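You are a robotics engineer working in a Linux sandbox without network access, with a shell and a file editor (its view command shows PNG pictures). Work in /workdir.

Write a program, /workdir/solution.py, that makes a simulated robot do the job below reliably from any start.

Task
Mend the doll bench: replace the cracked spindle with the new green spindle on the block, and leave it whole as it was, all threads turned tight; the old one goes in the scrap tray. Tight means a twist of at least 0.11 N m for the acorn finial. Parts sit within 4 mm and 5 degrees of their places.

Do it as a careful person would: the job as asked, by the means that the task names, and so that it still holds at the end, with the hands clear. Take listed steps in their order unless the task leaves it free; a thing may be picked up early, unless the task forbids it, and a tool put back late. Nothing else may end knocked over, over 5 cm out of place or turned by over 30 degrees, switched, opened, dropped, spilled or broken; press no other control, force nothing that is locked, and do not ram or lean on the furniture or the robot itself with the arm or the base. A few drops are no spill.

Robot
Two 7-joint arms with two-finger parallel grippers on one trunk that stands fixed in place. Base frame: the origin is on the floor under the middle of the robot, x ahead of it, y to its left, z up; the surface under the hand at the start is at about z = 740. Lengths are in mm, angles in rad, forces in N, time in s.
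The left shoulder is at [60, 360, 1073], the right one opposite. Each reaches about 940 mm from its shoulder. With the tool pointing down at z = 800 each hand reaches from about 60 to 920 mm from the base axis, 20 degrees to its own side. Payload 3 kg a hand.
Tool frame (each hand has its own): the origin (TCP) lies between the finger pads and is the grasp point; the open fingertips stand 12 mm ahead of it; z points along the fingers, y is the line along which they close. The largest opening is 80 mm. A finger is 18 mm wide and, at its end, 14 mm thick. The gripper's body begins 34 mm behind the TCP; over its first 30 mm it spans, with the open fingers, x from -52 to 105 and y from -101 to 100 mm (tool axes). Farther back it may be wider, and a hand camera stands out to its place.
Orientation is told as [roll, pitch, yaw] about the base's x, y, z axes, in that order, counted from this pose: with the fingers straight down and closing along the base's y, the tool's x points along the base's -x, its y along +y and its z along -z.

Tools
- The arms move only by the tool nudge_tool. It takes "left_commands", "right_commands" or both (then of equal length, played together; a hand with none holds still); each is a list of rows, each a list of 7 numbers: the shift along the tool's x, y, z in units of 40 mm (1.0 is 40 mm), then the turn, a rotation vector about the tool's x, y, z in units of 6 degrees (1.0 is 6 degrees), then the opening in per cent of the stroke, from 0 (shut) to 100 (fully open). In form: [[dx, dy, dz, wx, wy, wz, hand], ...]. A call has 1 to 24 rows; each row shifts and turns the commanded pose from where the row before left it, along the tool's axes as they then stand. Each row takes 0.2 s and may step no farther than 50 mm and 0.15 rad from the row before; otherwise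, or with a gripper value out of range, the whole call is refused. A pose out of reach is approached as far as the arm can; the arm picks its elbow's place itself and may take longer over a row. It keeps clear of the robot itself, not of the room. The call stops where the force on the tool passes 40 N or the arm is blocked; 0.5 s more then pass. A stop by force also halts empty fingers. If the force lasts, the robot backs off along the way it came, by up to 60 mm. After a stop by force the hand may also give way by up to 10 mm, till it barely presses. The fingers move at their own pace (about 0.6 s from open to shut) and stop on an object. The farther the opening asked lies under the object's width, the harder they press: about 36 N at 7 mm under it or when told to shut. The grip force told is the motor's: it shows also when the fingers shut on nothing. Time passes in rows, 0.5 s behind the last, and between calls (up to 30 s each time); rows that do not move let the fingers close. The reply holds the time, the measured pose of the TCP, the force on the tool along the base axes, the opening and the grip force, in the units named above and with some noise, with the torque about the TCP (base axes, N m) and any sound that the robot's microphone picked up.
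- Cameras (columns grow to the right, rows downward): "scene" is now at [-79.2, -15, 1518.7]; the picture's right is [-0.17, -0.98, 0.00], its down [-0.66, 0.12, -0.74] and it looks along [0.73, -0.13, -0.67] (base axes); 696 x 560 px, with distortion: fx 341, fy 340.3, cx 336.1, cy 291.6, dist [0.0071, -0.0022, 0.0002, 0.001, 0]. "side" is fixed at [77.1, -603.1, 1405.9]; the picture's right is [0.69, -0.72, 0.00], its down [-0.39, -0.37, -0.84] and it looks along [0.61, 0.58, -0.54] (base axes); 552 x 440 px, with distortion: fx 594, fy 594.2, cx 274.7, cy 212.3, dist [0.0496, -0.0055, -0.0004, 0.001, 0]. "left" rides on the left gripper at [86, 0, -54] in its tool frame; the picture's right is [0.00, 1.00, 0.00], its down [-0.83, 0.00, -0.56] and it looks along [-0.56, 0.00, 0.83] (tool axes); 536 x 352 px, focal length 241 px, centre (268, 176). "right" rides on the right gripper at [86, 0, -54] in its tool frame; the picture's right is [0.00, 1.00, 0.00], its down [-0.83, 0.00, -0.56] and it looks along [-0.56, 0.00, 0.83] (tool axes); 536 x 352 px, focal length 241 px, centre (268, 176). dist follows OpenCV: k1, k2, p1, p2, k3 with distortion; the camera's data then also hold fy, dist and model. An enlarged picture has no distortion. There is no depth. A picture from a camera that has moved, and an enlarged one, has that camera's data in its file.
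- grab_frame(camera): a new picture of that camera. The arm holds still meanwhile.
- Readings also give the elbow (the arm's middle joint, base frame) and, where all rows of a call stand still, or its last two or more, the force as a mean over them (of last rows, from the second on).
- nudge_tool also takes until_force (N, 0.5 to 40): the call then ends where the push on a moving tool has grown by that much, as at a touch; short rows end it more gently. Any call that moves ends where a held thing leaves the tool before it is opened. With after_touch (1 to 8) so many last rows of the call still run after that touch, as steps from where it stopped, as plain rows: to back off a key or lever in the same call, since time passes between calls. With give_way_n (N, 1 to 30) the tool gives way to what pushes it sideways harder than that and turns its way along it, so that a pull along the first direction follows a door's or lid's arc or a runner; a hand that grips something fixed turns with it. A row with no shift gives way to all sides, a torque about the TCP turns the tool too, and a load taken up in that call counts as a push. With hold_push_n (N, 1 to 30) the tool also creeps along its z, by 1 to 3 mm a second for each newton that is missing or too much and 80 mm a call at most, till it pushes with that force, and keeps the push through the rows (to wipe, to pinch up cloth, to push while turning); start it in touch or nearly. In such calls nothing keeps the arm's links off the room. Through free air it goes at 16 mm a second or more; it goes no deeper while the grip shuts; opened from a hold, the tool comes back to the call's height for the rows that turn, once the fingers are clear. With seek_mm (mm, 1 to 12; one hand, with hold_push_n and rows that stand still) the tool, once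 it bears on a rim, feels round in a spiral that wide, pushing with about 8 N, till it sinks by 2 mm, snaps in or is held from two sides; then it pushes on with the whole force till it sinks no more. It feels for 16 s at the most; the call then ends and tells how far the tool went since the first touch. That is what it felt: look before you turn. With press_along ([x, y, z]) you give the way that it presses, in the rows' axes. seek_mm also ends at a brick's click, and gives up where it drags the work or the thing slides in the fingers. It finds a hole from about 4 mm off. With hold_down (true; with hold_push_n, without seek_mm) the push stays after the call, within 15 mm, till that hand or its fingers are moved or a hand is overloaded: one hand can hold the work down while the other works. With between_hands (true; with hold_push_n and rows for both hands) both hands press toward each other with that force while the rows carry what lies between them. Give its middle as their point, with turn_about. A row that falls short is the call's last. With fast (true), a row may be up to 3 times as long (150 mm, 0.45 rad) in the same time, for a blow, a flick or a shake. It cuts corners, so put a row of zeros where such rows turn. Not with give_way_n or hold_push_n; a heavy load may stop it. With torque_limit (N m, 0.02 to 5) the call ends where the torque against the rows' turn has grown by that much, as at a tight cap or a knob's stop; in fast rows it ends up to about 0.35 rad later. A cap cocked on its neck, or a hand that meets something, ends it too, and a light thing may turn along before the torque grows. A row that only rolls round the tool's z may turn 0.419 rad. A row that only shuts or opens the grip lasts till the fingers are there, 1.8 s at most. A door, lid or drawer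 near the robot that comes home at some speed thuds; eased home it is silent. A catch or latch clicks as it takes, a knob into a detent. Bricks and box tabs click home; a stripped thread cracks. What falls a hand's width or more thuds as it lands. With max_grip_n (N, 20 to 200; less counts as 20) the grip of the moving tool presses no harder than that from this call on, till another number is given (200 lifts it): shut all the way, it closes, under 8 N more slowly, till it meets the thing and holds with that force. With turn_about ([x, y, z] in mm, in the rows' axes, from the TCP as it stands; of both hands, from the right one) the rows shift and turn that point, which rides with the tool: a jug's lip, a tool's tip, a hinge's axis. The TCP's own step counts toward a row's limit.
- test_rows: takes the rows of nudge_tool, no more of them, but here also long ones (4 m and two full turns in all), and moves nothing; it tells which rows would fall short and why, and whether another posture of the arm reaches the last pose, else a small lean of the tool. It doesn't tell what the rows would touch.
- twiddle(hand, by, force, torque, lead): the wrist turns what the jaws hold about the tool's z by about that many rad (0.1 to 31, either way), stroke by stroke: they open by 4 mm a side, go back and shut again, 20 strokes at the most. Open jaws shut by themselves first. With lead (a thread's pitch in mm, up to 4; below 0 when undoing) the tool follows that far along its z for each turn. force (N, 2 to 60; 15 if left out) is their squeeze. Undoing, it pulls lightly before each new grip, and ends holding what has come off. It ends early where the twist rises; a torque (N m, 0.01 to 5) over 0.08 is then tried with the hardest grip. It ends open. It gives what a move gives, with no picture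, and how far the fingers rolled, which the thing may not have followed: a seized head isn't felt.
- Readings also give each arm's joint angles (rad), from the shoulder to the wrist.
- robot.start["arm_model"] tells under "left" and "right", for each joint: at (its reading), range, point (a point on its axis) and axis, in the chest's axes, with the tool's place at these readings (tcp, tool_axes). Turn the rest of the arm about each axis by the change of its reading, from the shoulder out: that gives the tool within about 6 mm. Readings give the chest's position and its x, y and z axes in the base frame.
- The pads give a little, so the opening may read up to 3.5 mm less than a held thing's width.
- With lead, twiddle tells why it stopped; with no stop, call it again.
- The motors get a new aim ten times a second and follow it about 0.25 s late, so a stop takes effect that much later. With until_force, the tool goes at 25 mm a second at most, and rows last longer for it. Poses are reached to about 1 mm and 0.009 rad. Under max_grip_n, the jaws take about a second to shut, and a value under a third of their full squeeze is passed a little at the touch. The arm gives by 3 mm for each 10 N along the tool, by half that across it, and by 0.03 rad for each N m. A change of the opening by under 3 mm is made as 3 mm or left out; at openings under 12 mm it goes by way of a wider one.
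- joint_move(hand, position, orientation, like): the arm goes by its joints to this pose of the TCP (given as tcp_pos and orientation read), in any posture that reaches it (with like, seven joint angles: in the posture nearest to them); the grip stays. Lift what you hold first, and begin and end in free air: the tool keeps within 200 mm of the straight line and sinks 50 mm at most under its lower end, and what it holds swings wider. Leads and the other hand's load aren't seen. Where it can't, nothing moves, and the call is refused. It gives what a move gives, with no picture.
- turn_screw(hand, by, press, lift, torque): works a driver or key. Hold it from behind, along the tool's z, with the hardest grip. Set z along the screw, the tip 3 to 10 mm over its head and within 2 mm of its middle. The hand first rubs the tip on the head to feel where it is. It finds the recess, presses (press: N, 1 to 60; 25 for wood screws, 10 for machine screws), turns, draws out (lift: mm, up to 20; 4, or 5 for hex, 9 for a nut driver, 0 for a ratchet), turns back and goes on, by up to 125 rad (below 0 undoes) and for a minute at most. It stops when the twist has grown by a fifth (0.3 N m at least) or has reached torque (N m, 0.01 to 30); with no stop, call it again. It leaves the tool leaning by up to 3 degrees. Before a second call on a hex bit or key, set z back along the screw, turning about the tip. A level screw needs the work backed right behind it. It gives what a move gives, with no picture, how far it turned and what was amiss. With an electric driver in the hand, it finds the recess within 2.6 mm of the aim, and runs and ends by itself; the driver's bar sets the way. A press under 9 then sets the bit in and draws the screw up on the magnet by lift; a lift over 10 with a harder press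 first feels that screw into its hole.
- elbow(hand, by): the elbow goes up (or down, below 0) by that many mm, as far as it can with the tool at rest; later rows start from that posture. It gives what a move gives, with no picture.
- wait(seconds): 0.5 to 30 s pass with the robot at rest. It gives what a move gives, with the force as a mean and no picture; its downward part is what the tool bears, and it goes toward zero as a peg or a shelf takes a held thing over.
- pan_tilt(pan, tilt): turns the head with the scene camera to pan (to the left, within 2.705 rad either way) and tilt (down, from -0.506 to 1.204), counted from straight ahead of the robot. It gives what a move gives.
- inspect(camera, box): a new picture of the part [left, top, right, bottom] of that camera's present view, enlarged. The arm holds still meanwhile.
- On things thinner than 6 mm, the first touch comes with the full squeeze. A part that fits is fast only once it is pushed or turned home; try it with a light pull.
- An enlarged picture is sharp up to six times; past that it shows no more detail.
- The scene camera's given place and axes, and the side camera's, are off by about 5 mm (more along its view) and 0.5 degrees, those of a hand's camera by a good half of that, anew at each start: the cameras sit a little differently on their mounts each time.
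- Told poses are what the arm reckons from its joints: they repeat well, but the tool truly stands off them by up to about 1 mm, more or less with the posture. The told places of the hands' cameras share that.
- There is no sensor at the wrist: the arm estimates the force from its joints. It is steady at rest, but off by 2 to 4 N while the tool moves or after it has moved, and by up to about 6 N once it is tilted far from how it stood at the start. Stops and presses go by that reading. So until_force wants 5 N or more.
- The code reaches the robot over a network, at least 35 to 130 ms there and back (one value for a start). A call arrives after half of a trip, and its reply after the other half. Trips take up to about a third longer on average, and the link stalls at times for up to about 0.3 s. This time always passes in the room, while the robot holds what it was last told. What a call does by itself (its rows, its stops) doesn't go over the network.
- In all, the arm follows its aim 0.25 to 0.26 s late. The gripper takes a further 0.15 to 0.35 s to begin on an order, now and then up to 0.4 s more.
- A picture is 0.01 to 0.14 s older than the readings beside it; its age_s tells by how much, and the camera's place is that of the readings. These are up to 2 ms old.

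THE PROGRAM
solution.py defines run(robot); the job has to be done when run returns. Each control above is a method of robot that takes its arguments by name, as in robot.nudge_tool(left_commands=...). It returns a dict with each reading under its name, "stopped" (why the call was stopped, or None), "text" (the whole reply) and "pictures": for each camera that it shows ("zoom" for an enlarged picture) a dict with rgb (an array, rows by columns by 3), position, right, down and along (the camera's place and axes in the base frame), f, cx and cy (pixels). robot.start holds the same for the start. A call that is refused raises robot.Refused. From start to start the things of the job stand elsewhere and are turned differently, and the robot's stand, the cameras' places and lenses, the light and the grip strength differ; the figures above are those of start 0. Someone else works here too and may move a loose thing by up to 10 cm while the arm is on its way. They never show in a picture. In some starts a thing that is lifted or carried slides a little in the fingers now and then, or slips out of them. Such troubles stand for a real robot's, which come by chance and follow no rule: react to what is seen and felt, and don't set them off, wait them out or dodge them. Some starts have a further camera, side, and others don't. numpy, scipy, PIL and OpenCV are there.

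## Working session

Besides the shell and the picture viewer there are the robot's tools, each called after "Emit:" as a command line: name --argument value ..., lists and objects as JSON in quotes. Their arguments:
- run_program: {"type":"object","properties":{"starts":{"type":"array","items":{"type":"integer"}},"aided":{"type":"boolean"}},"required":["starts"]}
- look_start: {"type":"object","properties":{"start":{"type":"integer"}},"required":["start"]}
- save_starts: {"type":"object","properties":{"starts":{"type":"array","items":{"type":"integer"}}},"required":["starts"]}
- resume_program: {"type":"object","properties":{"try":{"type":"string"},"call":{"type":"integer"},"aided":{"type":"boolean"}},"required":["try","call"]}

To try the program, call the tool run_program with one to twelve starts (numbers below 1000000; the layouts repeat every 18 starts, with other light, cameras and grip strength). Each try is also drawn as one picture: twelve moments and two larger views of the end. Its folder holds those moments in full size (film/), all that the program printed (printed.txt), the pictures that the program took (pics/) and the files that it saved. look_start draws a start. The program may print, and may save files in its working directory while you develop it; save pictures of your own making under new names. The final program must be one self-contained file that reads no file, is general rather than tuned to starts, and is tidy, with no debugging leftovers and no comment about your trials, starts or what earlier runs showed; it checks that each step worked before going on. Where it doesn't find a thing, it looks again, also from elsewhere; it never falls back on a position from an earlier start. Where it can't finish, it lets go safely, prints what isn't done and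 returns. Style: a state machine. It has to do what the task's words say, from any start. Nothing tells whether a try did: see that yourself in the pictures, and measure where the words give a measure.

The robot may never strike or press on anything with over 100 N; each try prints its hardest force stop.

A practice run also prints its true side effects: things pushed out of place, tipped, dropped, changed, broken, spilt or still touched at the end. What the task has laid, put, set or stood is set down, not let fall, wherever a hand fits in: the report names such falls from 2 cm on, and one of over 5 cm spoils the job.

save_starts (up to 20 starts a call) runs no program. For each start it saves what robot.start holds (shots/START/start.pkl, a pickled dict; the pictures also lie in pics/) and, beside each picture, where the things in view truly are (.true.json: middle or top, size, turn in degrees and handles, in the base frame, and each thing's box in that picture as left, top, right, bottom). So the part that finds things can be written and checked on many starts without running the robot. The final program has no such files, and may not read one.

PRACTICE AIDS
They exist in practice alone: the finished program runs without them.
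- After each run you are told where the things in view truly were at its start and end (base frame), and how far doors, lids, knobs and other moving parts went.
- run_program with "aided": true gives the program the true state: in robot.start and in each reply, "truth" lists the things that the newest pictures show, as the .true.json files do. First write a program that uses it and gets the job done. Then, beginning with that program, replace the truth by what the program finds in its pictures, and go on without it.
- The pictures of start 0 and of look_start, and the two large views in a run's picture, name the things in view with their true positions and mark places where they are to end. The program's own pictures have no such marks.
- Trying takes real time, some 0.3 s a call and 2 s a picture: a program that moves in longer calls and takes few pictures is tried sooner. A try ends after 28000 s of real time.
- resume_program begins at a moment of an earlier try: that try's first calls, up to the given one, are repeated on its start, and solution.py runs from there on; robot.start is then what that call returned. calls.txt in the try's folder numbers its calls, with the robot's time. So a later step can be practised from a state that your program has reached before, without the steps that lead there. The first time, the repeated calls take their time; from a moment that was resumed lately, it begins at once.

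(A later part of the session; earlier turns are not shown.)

```bash
cd /workdir && cat dev/src/p8_job.py
```

```text
# ------------------------------------------------------------------------------- the job

class State(enum.Enum):
    SURVEY = "find the bench, the tray and the new spindle"
    STUDY = "find the cracked spindle"
    TURN_BENCH = "turn the bench to suit both hands"
    TAKE_APART = "take off the finials, the crest board and the rail"
    PULL = "pull out the cracked spindle"
    SCRAP = "lay the cracked spindle in the tray"
    BUILD = "fit the new spindle, the rail, the crest board and the finials"
    CHECK_FIT = "check the part last fitted"
    REFIT = "take back a part that doesn't sit right"
    TIGHTEN = "tighten the finials"
    INSPECT = "check that all parts sit right"
    TURN_BACK = "stand the bench as it stood"
    LEAVE = "take the hands away"
    RECOVER = "find out how things stand"
    RETRIEVE = "fetch a part that has gone astray"
    MAKE_ROOM = "shift the bench to where there is room"
    DONE = "done"


DETOURS = (State.RECOVER, State.RETRIEVE, State.MAKE_ROOM)
MOST_VISITS = 20                        # to any one state
MOST_SHIFTS = 4                         # of the bench, to make room
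LIGHT_HOLD, FIRM_HOLD = 22, 28          # on the seat: against a twist, and against a pull
PUSH_FORCE = 30
CANTS = (3, -4, 5.5, -2.5, 4, -6, 7)    # degrees; pads that are canted bite on a spindle
BOARD_AIMS = (0.9, 1.8, 0.0, 2.5)
SEATED = 3.5
TIGHTENING_GRIPS = (29, 29, 32, 36)     # the fingers slip at about 0.008 N m for each newton
TRIAL_TWIST = 0.11 + 0.07               # N m: tight, and the most that the reading is off by
THREAD_LENGTH = THREAD_TURNS * THREAD_PITCH
ROUND_FINIAL = 33.6                     # the jaws' opening between strokes


def inward(finial):
    """Yaws of a hand over this finial, from the bench's own, whose camera faces the bench."""
    return np.array([-25, 0, 25]) * DEG + np.pi * (finial.seat[0, 3] > 0)


def unscrewed(finial):
    return finial.rest[2, 3] > ACORN_Z + 1


def passable(hand, grip):
    """Tells whether this hand would hold a part sideways, with its top toward the other hand."""
    return sideways(grip) and hand.side * grip[1, 2] < 0


def misfit(part, seen, wanted):
    """How far, in mm, a part is seen from the pose it should have on the bench."""
    if seen is None:
        return np.inf
    return np.linalg.norm(apply(seen, part.skin) - apply(wanted, part.skin), axis=1).max()


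class Job:
    def __init__(self, robot):
        readings = dict(robot.start)
        self.failures = (Setback, robot.Refused, ValueError)
        self.hands = [Hand(robot, name, readings) for name in ("left", "right")]
        self.holder, self.worker = self.hands
        self.scene = Scene(self.hands, Camera("scene", readings["pictures"]["scene"]))
        self.bench = self.scene.bench
        self.plan = None
        self.views = []
        self.first_pose = None      # of the bench
        self.held_at = None         # the spot of the seat that the holder presses on
        self.fitted = None          # the part last put on the bench
        self.lost = None            # a part that may have fallen, and has to be looked for
        self.stray = None           # a part that may have to be fetched and stood up
        self.tight = []             # the finials that have stood the trial twist
        self.state = State.SURVEY
        self.visits = Counter()     # to each state so far
        self.interrupted = None     # the state to go on with after a recovery

    def run(self):
        while self.state is not State.DONE:
            self.visits[self.state] += 1
            if self.visits[self.state] > MOST_VISITS or self.visits[State.MAKE_ROOM] > MOST_SHIFTS:
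                return self.give_up()
            try:
                self.state = getattr(self, self.state.name.lower())()
            except self.failures as setback:
                print(f"Trying to {self.state.value}: {setback}.")
                if self.state not in DETOURS:
                    self.interrupted = self.state
                if isinstance(setback, Astray):
                    self.lost = setback.part
                cramped = isinstance(setback, Cramped) and self.state is not State.MAKE_ROOM
                self.state = State.MAKE_ROOM if cramped else State.RECOVER
        print("The bench is mended.")

    def back_off(self, hand):
        """Frees a hand from what it was at; a part that it has lost is looked for round there."""
        hand.aim = hand.pose
        if hand.has_lost_load():
            self.lost, hand.load = hand.load, None
            self.lost.pose = footing(hand.pose @ hand.grip)
        if hand is self.holder and self.held_at:
            return self.let_go()
        if not hand.load:
            hand.open(min(max(hand.width + 8, 24), 80))
        if hand.aim[2, 3] < 1100:
            hand.reach(raised(hand.aim, 50), 10)

    def give_up(self):
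        steps = [lambda: self.back_off(self.worker), lambda: self.back_off(self.holder)]
        steps += [lambda hand=hand: self.park(hand) for hand in self.hands if hand.load]
        steps += [lambda: self.rest(self.worker), lambda: self.rest(self.holder)]
        for step in steps:
            try:
                step()
            except self.failures as setback:
                print(f"Letting go: {setback}.")
        states = list(State)
        last = self.interrupted if self.state in DETOURS else self.state
        left = states[states.index(last):states.index(State.LEAVE)]
        print("Not done:", "; ".join(state.value for state in left) or State.LEAVE.value)

    # ---- looking

    def overview(self, round_number):
        """Views from the hands and the head, from other places in each round."""
        x, y, z = ((520, 250, 1200), (640, 190, 1150), (430, 350, 1230))[round_number % 3]
        for hand in sorted(self.hands, key=lambda each: each.side * each.aim[1, 3]):
            self.scene.travel(hand, tool_pose((x, hand.side * y, z), 0), None if hand.load else 80)
        return [self.scene.look(hand) for hand in self.hands] + [self.scene.look()]

    def find_crack(self):
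        scene = self.scene
        for side in (-90, 90, -60, -120, 60, 120):
            goal = self.plan.lookout(side * DEG, 110, 265)
            if goal is not None:
                scene.travel(self.worker, goal)
                view = scene.look_at_back(self.worker)
                if not scene.track(self.bench, [view]):
                    raise Setback("the bench isn't where it was")
                marks = scene.crack_marks(view)
                if marks.max() > 0.1 + 2 * np.sort(marks)[-2]:
                    return scene.spindles[int(marks.argmax())]
        raise Setback("no spindle shows a crack")

    def stand_by(self):
        """Brings the holder to where it sees the bench's back."""
        self.let_go()
        goal = self.plan.watch_pose()
        if gap(self.holder.aim, goal)[0] > 25:
            self.bring_holder(goal, 80)

    def bring_holder(self, goal, opening):
        if self.plan.on_holders_side(self.worker.aim):
            self.rest(self.worker)
        self.scene.travel(self.holder, goal, opening)

    def watch(self):
        """The holder's view of the bench's back, with its camera set right by the bench."""
        self.stand_by()
        view = self.scene.look_at_back(self.holder)
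        result = fit(self.bench.whole(), self.bench.pose, [view], np.zeros(6),
                     self.scene.background(self.bench), 12, [self.holder.camera])
        if result.support < FOUND:
            raise Setback("the bench isn't where it was")
        return view

    def has_fallen_home(self, part, views):
        """Tells whether a lost part has dropped into its place on the block or on the bench."""
        scene, before = self.scene, part.pose
        if part is scene.new:
            part.put_on(scene.stand, IN_STAND)
            if scene.track(part, views, 8):
                return True
            part.put_on(None)
            part.pose = before
            if scene.cracked.base is self.bench:
                return False
        rest = scene.on_bench(part, self.watch())
        if rest is None:
            return False
        part.put_on(self.bench, rest)
        if self.interrupted is State.BUILD:
            self.fitted, self.interrupted = part, State.CHECK_FIT
        return True

    def find_again(self, thing, views):
        scene = self.scene
        if not isinstance(thing, Part):
            return any(scene.locate(thing, views, radius) for radius in (150, np.inf))
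        around = list(itertools.product((-170, 170), (-170, 170), (0, 100)))
        close = [scene.look(hand, footing(thing.pose)[:3, 3] + around) for hand in self.hands]
        if self.has_fallen_home(thing, close + views):
            return True
        found = scene.search_fallen(thing, close, 200)
        found |= not thing.round and scene.search_aloft(thing, close + views)
        return (found or thing is not scene.crest and scene.search_seat(thing, close)
                or scene.search_fallen(thing, views, np.inf))

    # ---- holding the bench

    def hold(self, spot, force=LIGHT_HOLD):
        """Has the holder press the seat down at this spot."""
        hand = self.holder
        in_place = self.held_at and gap(hand.pose, hold_poses(self.bench.pose, spot)[3])[0] < 7
        if in_place and hand.read("wrist_force")[2] > force - 12:
            return
        if self.held_at:
            self.lift_holder()
        else:
            if self.worker.aim[2, 3] < TABLE_Z + STUD_TOP:      # too low to see the bench
                self.rest(self.worker)
            self.bring_holder(hold_poses(self.bench.pose, spot)[0], 24)
            self.scene.refind(self.bench, self.worker)
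            if not self.plan.can_hold(spot):
                raise Cramped("the holder can't get at the seat")
            hand.move(hold_poses(self.bench.pose, spot)[1], 30)
        over, on = hold_poses(self.bench.pose, spot)[2:]
        self.held_at = spot
        hand.move(over, 15)
        hand.reach(on, 4)
        hand.push(force, hold_down=True)
        if hand.read("wrist_force")[2] < force - 12 or abs(hand.pose[2, 3] - on[2, 3]) > 5:
            self.let_go()
            raise Setback("the holder doesn't bear on the seat")

    def lift_holder(self):
        self.holder.aim = self.holder.pose
        self.holder.move(raised(self.holder.aim, 16), 8)

    def let_go(self):
        if self.held_at:
            high, back = hold_poses(self.bench.pose, self.held_at)[:2]
            self.held_at = None
            self.lift_holder()
            self.holder.move(back, 20)
            self.holder.move(high, 30)

    def rest(self, hand):
        if hand is self.holder:
            self.let_go()
        walls = self.scene.map.walls if self.scene.map else (-560, 560)
        y = np.clip(hand.side * 430, walls[0] + 210, walls[1] - 210)
        goal = tool_pose((400, y, 1180), 0)
        if gap(hand.aim, goal)[0] > 25:
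            self.scene.travel(hand, goal)

    # ---- moving the bench

    def carry_bench(self, goal):
        """Moves the bench by its top part: lifted a little if that is screwed on, or else slid."""
        scene, top = self.scene, self.scene.top_part()
        lift = 6 * all(each.base is self.bench and not unscrewed(each) for each in scene.finials)
        opening = 24 if top.round else 40
        for _ in range(3):
            shift, angle = gap(self.bench.pose, goal)
            if shift < (10 if lift else 20) and angle < 4 * DEG:
                return
            hand, grasp = self.plan.bench_carrier(goal, opening)
            self.rest(self.other(hand))
            self.approach(hand, top, [grasp], opening)
            path = [where @ top.rest @ grasp for where in self.plan.bench_way(goal)[0]]
            self.close_on(hand, top, path[0])
            hand.reach(raised(path[0], lift), 3)
            hand.follow([raised(where, lift) for where in path])
            hand.reach(at_height(hand.aim, path[0][2, 3]), 3)
            self.bench.settle(footing(hand.pose @ np.linalg.inv(top.rest @ grasp)))
            hand.open(opening)
            hand.move(raised(hand.aim, 75), 25)
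            scene.refind(self.bench, hand)
        raise Setback("the bench won't stand where it should")

    # ---- handling parts

    def other(self, hand):
        return self.worker if hand is self.holder else self.holder

    def room_at(self, part, hand, grasps, opening=None):
        """The most room that the hand has at one of these grasps, with the other hand away."""
        options = dict(opening=opening or part.opening(grasps[0]), skip=[part], alone=True)
        return self.scene.access(hand, part.pose @ grasps, **options).max()

    def handy(self, part):
        """Tells whether the work can go on with the part where it is."""
        return (part.base is self.bench or part is self.scene.cracked
                or stands(part.pose) and part.pose[2, 3] < TABLE_Z + STAND_Z - 1
                and self.room_at(part, self.worker, part.grasps()) > 2)

    def best_grasp(self, hand, part, grasps, opening=None):
        """The easiest of the grasps that the hand has room at and a way to, or None."""
        scene, opening = self.scene, opening or part.opening(grasps[0])
        costs = [awkwardness(grasp) for grasp in grasps]
        roomy = scene.by_room(hand, part.pose @ grasps, costs, opening=opening, skip=[part])
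        for index in roomy[:12]:
            if scene.way(hand, raised(part.pose @ grasps[index], HOVER), opening):
                return grasps[index]
        return None

    def approach(self, hand, part, grasps, opening):
        """Brings the open hand over a part and sees it there; returns the best of the grasps."""
        scene = self.scene
        for _ in range(4):
            grasp = self.best_grasp(hand, part, grasps, opening)
            if grasp is None:
                raise Cramped(f"the {hand.name} hand can't get at the {part.name}")
            scene.travel(hand, raised(part.pose @ grasp, HOVER), opening)
            on_bench = part.pose[2, 3] > TABLE_Z + SPINDLE_Z - 1
            leeway = np.clip(self.room_at(part, hand, [grasp], opening), 2, 8)
            if scene.refind(self.bench if on_bench else part, hand) < leeway:
                return grasp
        raise Setback(f"the {part.name} keeps moving")

    def lower_onto(self, hand, goal):
        above = raised(goal, 30)
        hand.go(hand.arm.between(hand.aim, above, 20, 0.1) + hand.arm.between(above, goal, 8, 0.1))

    def close_on(self, hand, part, goal):
        self.lower_onto(hand, goal)
        if hand.opening > 60:
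            hand.play([(goal, width) for width in np.arange(76, part.width + 5, -4.0)])
        hand.shut()
        part.misjudged = 0
        less, more = (3.5, 3.5) if stands(part.pose) else (3.5, 9) if part.round else (13, 25)
        if not -less < hand.width - part.width < more:
            raise Setback(f"the jaws closed to {hand.width} mm on the {part.name}")
< truncated lines 327-479 >
... hand.move(at_height(hand.aim, self.over_seat(seat, near)[2, 3]), 6)
        else:
            self.park(hand)
            raise Setback(f"the {part.name} doesn't go into its place")
        self.fitted = part
        self.release(hand, self.bench.pose @ seat, self.bench)

    def plug_in(self, seat, height, attempt):
        """Presses the spindle into its hole; tells whether it went in."""
        hand = self.worker
        hand.move(self.over_seat(seat, height), 4)
        hand.sink(self.over_seat(seat, 8), 5)
        if attempt:
            hand.push(8, seek_mm=3)
        self.press_home(PUSH_FORCE)
        hand.grip = HANGING
        return self.height_over(seat) < 8

    def press_home(self, force):
        """Pushes ever harder on the spindle, with the palm, till it sinks no more at this force."""
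        hand = self.worker
        line = hand.aim
        for share in (0.5, 0.7, 0.8, 0.9, 1, 1, 1, 1):
            before = hand.pose[2, 3]
            hand.push(share * force, line)
            if share == 1 and before - hand.pose[2, 3] < 1:
                break

    def set_on(self, seat, height, attempt):
        """Sets a finial on its stud; tells whether the stud has entered it."""
        hand = self.worker
        hand.move(self.over_seat(seat, height, 0.3), 4)
        hand.sink(self.over_seat(seat, -1.5, 0.3), 5)
        if attempt and self.height_over(seat) > 1.5:
            hand.push(8, seek_mm=3)
        return self.height_over(seat) <= 1.5

    def slide_on(self, seat, height, attempt):
        """Lowers a board on the posts, unless one end catches and tips it in the fingers.

        It is aimed a little to the rear, where the bench gives way most easily.
        """
        hand, grip, back = self.worker, self.worker.grip, BOARD_AIMS[attempt]
        started = TENON_TOP - 5.5 - seat[2, 3]
        hand.move(self.over_seat(seat, height, back), 4)
        hand.reach(self.over_seat(seat, started, back), 2)
        self.scene.check_grip(hand, self.watch())
        if gap(grip, hand.grip)[1] > 1.3 * DEG or self.height_over(seat) > started + 3:
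            return False
        hand.grip = grip
        hand.sink(self.over_seat(seat, -1.5, back / 2), 5)
        if 1.5 < self.height_over(seat) < 11:
            hand.push(12)
        return True

    # ---- the finials' threads

    def over_finial(self, finial):
        """Brings the open hand over a finial; returns the pose for a low grip across the arch."""
        finial.put_on(self.bench, pose(finial.rest[:3, 3]))
        grasps = [tool_pose(UP * 17, yaw) for yaw in inward(finial)]
        self.approach(self.worker, finial, grasps, ROUND_FINIAL)
        grips = self.bench.pose @ finial.seat @ [tool_pose(UP * 17, yaw) for yaw in (0, np.pi)]
        grip = grips[np.argmax(self.worker.arm.solve(grips)[1])]
        self.worker.move(at_height(grip, self.worker.aim[2, 3]), 40)
        return grip

    def loosen(self, finial, grip):
        """A short stroke with a hard grip, low on a finial that is down on the crest board."""
        hand = self.worker
        forth = [grip @ turn("z", a * DEG) for a in np.linspace(35, -35, 7)]
        self.close_on(hand, finial, forth[0])
        stop = hand.follow(forth[1:])
        hand.open(ROUND_FINIAL)
        if stop:
            raise Setback(f"the stroke was stopped: {stop}")

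    def wring(self, finial, grip):
        """Turns a finial home till the fingers slip, and then tries whether it is tight."""
        hand = self.worker
        forth = [grip @ turn("z", a * DEG) for a in np.linspace(-33, 33, 11)]
        self.lower_onto(hand, forth[0])
        for force in TIGHTENING_GRIPS:
            for options in ({}, {"torque_limit": TRIAL_TWIST}):
                hand.move(forth[0])
                hand.shut(force)
                stop = hand.follow(forth[1:], **options)
                gripped = abs(hand.width - finial.width) < 3.5
                hand.open(ROUND_FINIAL)
                if not gripped or stop and "torque" not in stop:
                    raise Setback(f"the fingers lost the finial: {stop}")
            if stop:
                hand.move(raised(hand.aim, HOVER), 20)
                return
        raise Setback("the finial doesn't come tight")

    def spin(self, finial, way, turns):
        """Long strokes with a light grip, high enough for the fingers to pass over the arch."""
        hand = self.worker
        place = (self.bench.pose @ finial.seat)[:3, 3] + 25 * UP
        hand.move(tool_pose(place, yaw_of(hand.aim)), 10, 30.4)
        ends = (hand.read("joint angles")[6] - hand.arm.limits[6] + (-0.25, 0.25)) * hand.arm.sign
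        hand.go(hand.roll(hand.aim, way * min(way * ends)))
        start, stroke = hand.aim, np.ptp(ends)
        forth = hand.roll(start, way * stroke)
        for _ in range(int(np.ceil(turns * 2 * np.pi / stroke))):
            stop = hand.play([(where, 0.0) for where in [start, *forth, forth[-1]]], max_grip_n=20)
            if stop or abs(hand.width - finial.width) > 3.5:
                raise Setback(f"the fingers lost the finial: {stop or hand.width}")
            stop = hand.play([(where, 30.4) for where in [*forth[::-1], start]])
            if stop:
                raise Setback(f"the stroke was stopped: {stop}")
        hand.move(raised(start, 55), 25)

    # ---- the states

    def survey(self):
        scene = self.scene
        self.views = self.overview(self.visits[State.SURVEY] - 1)
        if not scene.search_bench(self.views):
            raise Setback("the bench isn't to be seen")
        for thing in (scene.tray, scene.stand):
            if not scene.search(thing, self.views):
                raise Setback(f"the {thing.name} isn't to be seen")
        scene.map = TableMap(self.views, scene.solids())
        toward = scene.new.pose[1, 3] - scene.tray.pose[1, 3]
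        self.worker, self.holder = sorted(self.hands, key=lambda hand: -hand.side * toward)
        self.plan = Planner(scene, self.worker, self.holder)
        return State.STUDY

    def study(self):
        hand, scene = self.worker, self.scene
        self.rest(self.holder)
        goals = [self.plan.lookout(side * DEG, 45, 310) for side in (0, 90, 180, 270)]
        goals = [goal for goal in goals if goal is not None]
        for goal in sorted(goals, key=hand.arm.unwound_yaw, reverse=True):
            scene.travel(hand, goal, 60)
            self.views.append(scene.look(hand))
        cameras = [scene.head_camera] + [each.camera for each in self.hands]
        if not scene.track(self.bench, self.views, 12, cameras):
            raise Setback("the bench isn't where it was")
        for thing in (scene.tray, scene.stand):
            if not (scene.track(thing, self.views, 8) or scene.locate(thing, self.views, 30)):
                raise Setback(f"the {thing.name} isn't where it was")
        scene.map = TableMap(self.views, scene.solids())
        scene.cracked = self.find_crack()
        scene.cracked.name = "cracked spindle"
        scene.new.seat = scene.cracked.seat
        self.first_pose = self.bench.pose
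        return State.TURN_BENCH

    def turn_bench(self):
        self.carry_bench(self.plan.work_pose())
        return State.TAKE_APART

    def take_apart(self):
        hand, scene = self.worker, self.scene
        part = hand.load or next((part for part in (*scene.finials, scene.crest, scene.rail)
                                  if part.base is self.bench), None)
        if part is None:
            return State.PULL
        if not hand.load:
            self.hold(self.plan.thread_spot)
            if part in scene.finials:
                grip = self.over_finial(part)
                if not unscrewed(part):
                    self.loosen(part, grip)
                    part.put_on(self.bench, raised(part.seat, THREAD_LENGTH))
                    self.spin(part, 1, THREAD_TURNS + 0.4)
                else:
                    self.spin(part, 1, 1.5)
            self.take_off(part)
        self.park(hand)
        return State.TAKE_APART

    def pull(self):
        hand, part = self.worker, self.scene.cracked
        for cant in CANTS:
            if part.base is not self.bench:
                break
            self.hold(self.plan.pull_spot, FIRM_HOLD)
            grasp = self.approach(hand, part, part.grasps(), 24)
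            self.draw_out(part, part.pose @ grasp, cant * DEG)
        if part.base is self.bench:
            raise Setback("the spindle is stuck")
        if hand.load:
            plumb = tool_pose(hand.aim[:3, 3], yaw_of(hand.aim))
            hand.move(at_height(plumb, TABLE_Z + STUD_TOP + part.grip_z + 20), 20)
            self.scene.refind(self.bench, hand)
        return State.SCRAP

    def scrap(self):
        scene, part = self.scene, self.scene.cracked
        if part.base is self.bench:
            return State.PULL
        hand = next((hand for hand in self.hands if hand.load), None)
        if hand is None:
            rest = np.linalg.inv(scene.tray.pose) @ part.pose
            if (abs(apply(rest, part.skin))[:, :2] < TRAY_SIZE).all():
                part.put_on(scene.tray, rest)
                return State.BUILD
            hand = max(self.hands, key=lambda each: self.plan.scrap_grasps(each)[1])
            grasps = part.grasps() if stands(part.pose) else self.plan.scrap_grasps(hand)[0]
            hand = self.pick_up(part, [(hand, grasps), (self.other(hand), grasps)])
        other = self.other(hand)
        self.rest(other)
        laying, room = self.plan.tray_laying(hand, hand.grip)
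        if room < 11 and room < self.plan.scrap_grasps(other)[1] - 7:
            self.lay(hand, self.plan.handover_laying(hand, other))
            return State.SCRAP
        if room < 0:
            raise Cramped("the tray is out of reach")
        scene.travel(hand, raised(laying.arc[0], 90))
        if scene.refind(scene.tray, hand) < 8:
            self.lay(hand, laying)
            scene.refind(scene.tray, hand)
        return State.SCRAP

    def build(self):
        hand, scene = self.worker, self.scene
        part = next((part for part in (scene.new, scene.rail, scene.crest, *scene.finials[::-1])
                     if part.base is not self.bench), None)
        if part is None:
            return State.TIGHTEN
        if not hand.load:
            if not self.handy(part):
                self.stray, self.interrupted = part, State.BUILD
                return State.RETRIEVE
            if part is scene.new or self.plan.on_holders_side(part.pose):
                self.rest(self.holder)
            self.take(hand, part, part.grasps())
            hand.move(raised(hand.aim, 25), 5)
        self.stand_by()
        self.fit_part(part, self.loose_seat(part))
        return State.CHECK_FIT

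    def check_fit(self):
        scene, part = self.scene, self.fitted
        scene.refind(self.bench, self.worker)
        rest = scene.on_bench(part, self.watch())
        if misfit(part, rest, self.loose_seat(part)) < SEATED:
            part.put_on(self.bench, self.loose_seat(part))
            return State.BUILD
        part.put_on(None if rest is None else self.bench, rest)
        self.state = State.REFIT
        raise Setback(f"the {part.name} isn't in its place")

    def refit(self):
        hand, part = self.worker, self.fitted
        if part is self.scene.new and part.base is self.bench:
            self.take(hand, part, part.grasps())
            self.press_home(PUSH_FORCE + 6)
            self.release(hand, self.bench.pose @ part.seat, self.bench)
            return State.CHECK_FIT
        if part.base is self.bench:
            self.hold(self.plan.thread_spot)
            self.take_off(part)
        if hand.load:
            self.park(hand)
        return State.BUILD

    def tighten(self):
        for finial in self.scene.finials:
            if finial not in self.tight:
                self.hold(self.plan.thread_spot)
                if unscrewed(finial):
                    self.over_finial(finial)
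                    self.spin(finial, -1, THREAD_TURNS + 1.4)
                    finial.put_on(self.bench, finial.seat)
                self.wring(finial, self.over_finial(finial))
                self.tight.append(finial)
        return State.INSPECT

    def inspect(self):
        scene = self.scene
        scene.refind(self.bench, self.worker)
        view = self.watch()
        for part in (scene.new, scene.rail, scene.crest):
            if misfit(part, scene.on_bench(part, view), part.seat) > SEATED + 1.5:
                raise Setback(f"the {part.name} is out of its place")
        for finial in scene.finials:
            rest = scene.on_bench(finial, view)
            if misfit(finial, rest, finial.seat) > SEATED or rest[2, 3] > ACORN_Z + 0.9:
                finial.put_on(self.bench, raised(finial.seat, THREAD_LENGTH))
                self.tight.remove(finial)
                return State.TIGHTEN
        return State.TURN_BACK

    def turn_back(self):
        self.carry_bench(self.plan.home_pose(self.first_pose))
        return State.LEAVE

    def leave(self):
        self.rest(self.holder)
        self.rest(self.worker)
        return State.DONE

    def recover(self):
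        scene = self.scene
        self.back_off(self.worker)
        self.back_off(self.holder)
        if scene.cracked is None:
            return State.SURVEY
        missing = [thing for thing in scene.standing([self.lost])
                   if thing.base in (None, scene.stand)]
        for round_number in range(3):
            views = self.overview(round_number)
            missing = [thing for thing in missing if not scene.track(thing, views, 8)]
            missing = [thing for thing in missing if not self.find_again(thing, views)]
            if self.lost and self.find_again(self.lost, views):
                self.stray, self.lost = self.lost, None
            if not missing and not self.lost:
                scene.map = TableMap(views, scene.solids())
                return State.RETRIEVE if self.stray else self.interrupted
        raise Setback(f"the {(self.lost or missing[0]).name} isn't to be seen")

    def retrieve(self):
        part = self.stray
        hand = next((hand for hand in self.hands if hand.load), None)
        if hand is None:
            if self.handy(part):
                self.stray = None
                return self.interrupted
            ways = [(each, [grasp for grasp in part.awkward_grasps(part.pose)
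                            if passable(each, np.linalg.inv(grasp))]) for each in self.hands]
            hand = self.pick_up(part, [(each, grasps) for each, grasps in ways if grasps])
        self.park(self.pass_over(hand) if passable(hand, hand.grip) else hand)
        return State.RETRIEVE

    def make_room(self):
        self.let_go()
        for hand in self.hands:
            if hand.load:
                self.park(hand)
        self.carry_bench(self.plan.roomy_pose())
        return State.RECOVER


def run(robot):
    Job(robot).run()
```

```bash
cd /workdir && sed -n 326,482p dev/src/p8_job.py
```

```text
            raise Setback(f"the jaws closed to {hand.width} mm on the {part.name}")

    def take(self, hand, part, grasps):
        """Grips a part where it is."""
        grasp = self.approach(hand, part, grasps, part.opening(grasps[0]))
        goal = part.pose @ grasp
        self.close_on(hand, part, goal)
        yaw = yaw_of(part.pose) if part.round else heading(part.pose[:3, 0])
        backward = np.cos(yaw_of(goal) - yaw) < 0 and not (part.round and stands(part.pose))
        square = tool_pose(goal[:3, 3], yaw + np.pi * backward, tilt_of(goal))
        off = (np.linalg.inv(goal) @ hand.pose)[:3, 3] * (1, 0, 1)
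        hand.load, hand.grip = part, np.linalg.inv(square @ pose(off)) @ part.pose
        part.put_on(None)

    def pick_up(self, part, ways=()):
        """Lifts a loose part in one of these ways, each a hand and its grasps, or else anyhow."""
        choices = [part.awkward_grasps(part.pose)]
        if not (part.round and stands(part.pose)):
            choices.append(part.askew_grasps(part.pose))
        hands = self.worker, self.holder
        ways = [*ways, *((hand, grasps) for grasps in choices for hand in hands)]
        for hand, grasps in sorted(ways, key=lambda way: -min(self.room_at(part, *way), 5)):
            self.rest(self.other(hand))
            if self.best_grasp(hand, part, grasps) is not None:
                self.take(hand, part, grasps)
                hand.move(raised(hand.aim, 30), 6)
                return hand
        raise Cramped(f"neither hand can get at the {part.name}")

    def pass_over(self, giver):
        """Passes a board that is held sideways to the other hand, and returns that hand."""
        scene, taker, board = self.scene, self.other(giver), giver.load
        scene.travel(giver, tool_pose(MEETING, 0))
        scene.check_grip(giver, scene.look(giver))
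        cant, back = -giver.side * 45 * DEG, pose(-80 * UP)
        giver.move(tool_pose(MEETING, 0, np.arctan(giver.grip[2, 0] / giver.grip[0, 0]), cant), 15)
        where, held = giver.aim @ giver.grip, np.linalg.inv(giver.grip)[0, 3]
        grasp = tool_pose((held - 82 * np.sign(held), 0, board.grip_z), np.pi * (where[0, 0] < 0))
        scene.travel(taker, where @ grasp @ back, 50)
        taker.move(where @ grasp, 10)
        taker.shut()
        if abs(taker.width - board.width) > 3.5:
            raise Setback(f"the {taker.name} hand missed the {board.name}")
        giver.load, taker.load, taker.grip = None, board, np.linalg.inv(grasp)
        giver.open(60)
        giver.move(giver.aim @ back, 10)
        self.rest(giver)
        taker.move(tool_pose(MEETING, 0), 15)
        return taker

    def take_off(self, part):
        """Lifts a loose part off the bench; a board that is wedged askew, by its low end."""
        hand, rest = self.worker, part.rest
        grasps = part.grasps()
        if part.round:
            grasps = [tool_pose(UP * part.grip_z, yaw) for yaw in inward(part)]
        elif abs(rest[2, 0]) > 2 * DEG:
            upright = pose(axes=rest[:3, :3].T)
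            grasps = [pose((-92 * np.sign(rest[2, 0]), 0, 0)) @ upright @ grasp for grasp in grasps]
        self.take(hand, part, grasps)
        start = hand.aim
        stop = hand.reach(raised(start, 5), 2)
        if stop or part.round and hand.resting_force() < -9:
            hand.reach(start, 2)
            hand.load = None
            part.put_on(self.bench, rest)
            raise Setback(f"the {part.name} doesn't come off")
        hand.move(raised(start, part.clear), 5)

    def draw_out(self, part, goal, cant):
        """One pull on a spindle, from the height at which the palm meets its tip."""
        hand = self.worker
        self.lower_onto(hand, raised(goal, 11))
        hand.sink(goal, 5)
        start = at_height(goal, hand.pose[2, 3] + 0.5)
        hand.move(start)
        hand.shut()
        cant *= np.sign(start[:3, 1] @ self.bench.pose[:3, 1])
        canted = start @ pose(PAD_MIDDLE) @ turn("x", cant) @ pose(-PAD_MIDDLE)
        stop = hand.follow([canted] + [raised(canted, h) for h in np.arange(0, 22.6, 1.25)])
        force = hand.resting_force()
        if not stop and force > -7 and abs(hand.width - part.width) < 2:
            hand.load, hand.grip = part, HANGING
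            part.put_on(None)
        else:
            hand.open(24)
            hand.move(raised(goal, HOVER))

    def release(self, hand, where, base=None):
        """Opens the hand on the held part, which is then at that pose, and rises."""
        part = hand.load
        hand.open(max(hand.width, part.width) + 14)
        hand.load, part.pose = None, where
        if base:
            part.put_on(base, np.linalg.inv(base.pose) @ where)
        hand.move(raised(hand.aim, HOVER), 15)

    def park(self, hand):
        scene, part = self.scene, hand.load
        where = self.plan.parking_pose(hand)
        scene.travel(hand, raised(where @ part.set_down(hand.grip)[1], 30))
        scene.check_grip(hand, scene.look(hand))
        rest, tool = part.set_down(hand.grip)
        hand.reach(raised(where @ tool, 8), 10)
        hand.reach(raised(where @ tool, -0.7), 3)
        self.release(hand, where @ rest)
        scene.refind(part, hand)

    def lay(self, hand, laying):
        """Lays the spindle down; one that hangs is stood on its foot and tipped over."""
        part, first = hand.load, laying.arc[0]
        self.scene.travel(hand, raised(first, 45))
        hand.move(raised(first, 6), 12)
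        stop = hand.follow([raised(first, 2), *laying.arc], max_grip_n=20)
        if stop and gap(hand.pose, laying.arc[-1])[0] > 20:
            raise Setback(f"laying the spindle down was stopped: {stop}")
        self.release(hand, laying.spindle)
        self.scene.refind(part, hand)

    # ---- putting parts on the bench

    def loose_seat(self, part):
        return raised(part.seat, THREAD_LENGTH * (part in self.scene.finials))

    def over_seat(self, seat, height, back=0.0):
        """The worker's pose with its load this far over a seat, and toward the bench's rear."""
        return self.bench.pose @ pose((0, back, height)) @ seat @ np.linalg.inv(self.worker.grip)

    def height_over(self, seat):
        return self.worker.pose[2, 3] - self.over_seat(seat, 0)[2, 3]

    def fit_part(self, part, seat):
        """Brings the held part down into this seat on the bench and lets go of it there."""
        hand, scene = self.worker, self.scene
        yaws = np.arange(0, 360, 10 if part.round else 360) * DEG
        seats = [seat @ turn("z", yaw) for yaw in (inward(part) if part in scene.finials else yaws)]
        roomy = scene.by_room(hand, [self.over_seat(seat, 0) for seat in seats],
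                              opening=part.width + 14, touch=self.bench.members())
        if not len(roomy):
            raise Cramped(f"there is no room to fit the {part.name}")
        seat = seats[roomy[0]]
        enter = self.plug_in if part is scene.new else self.set_on if part.round else self.slide_on
        above = STUD_TOP + 28 - seat[2, 3]
        near = part.clear - (seat - part.seat)[2, 3]
        scene.travel(hand, self.over_seat(seat, above, 40))
        scene.refind(self.bench, hand)
        hand.move(self.over_seat(seat, above))
        for attempt in range(4):
            hand.move(self.over_seat(seat, near))
            scene.refind(self.bench, hand)
            seen = scene.check_grip(hand, self.watch()) or scene.check_grip(hand, scene.look(hand))
            if seen and enter(seat, near - 4, attempt):
                break
            hand.move(at_height(hand.aim, self.over_seat(seat, near)[2, 3]), 6)
        else:
            self.park(hand)
            raise Setback(f"the {part.name} doesn't go into its place")
```

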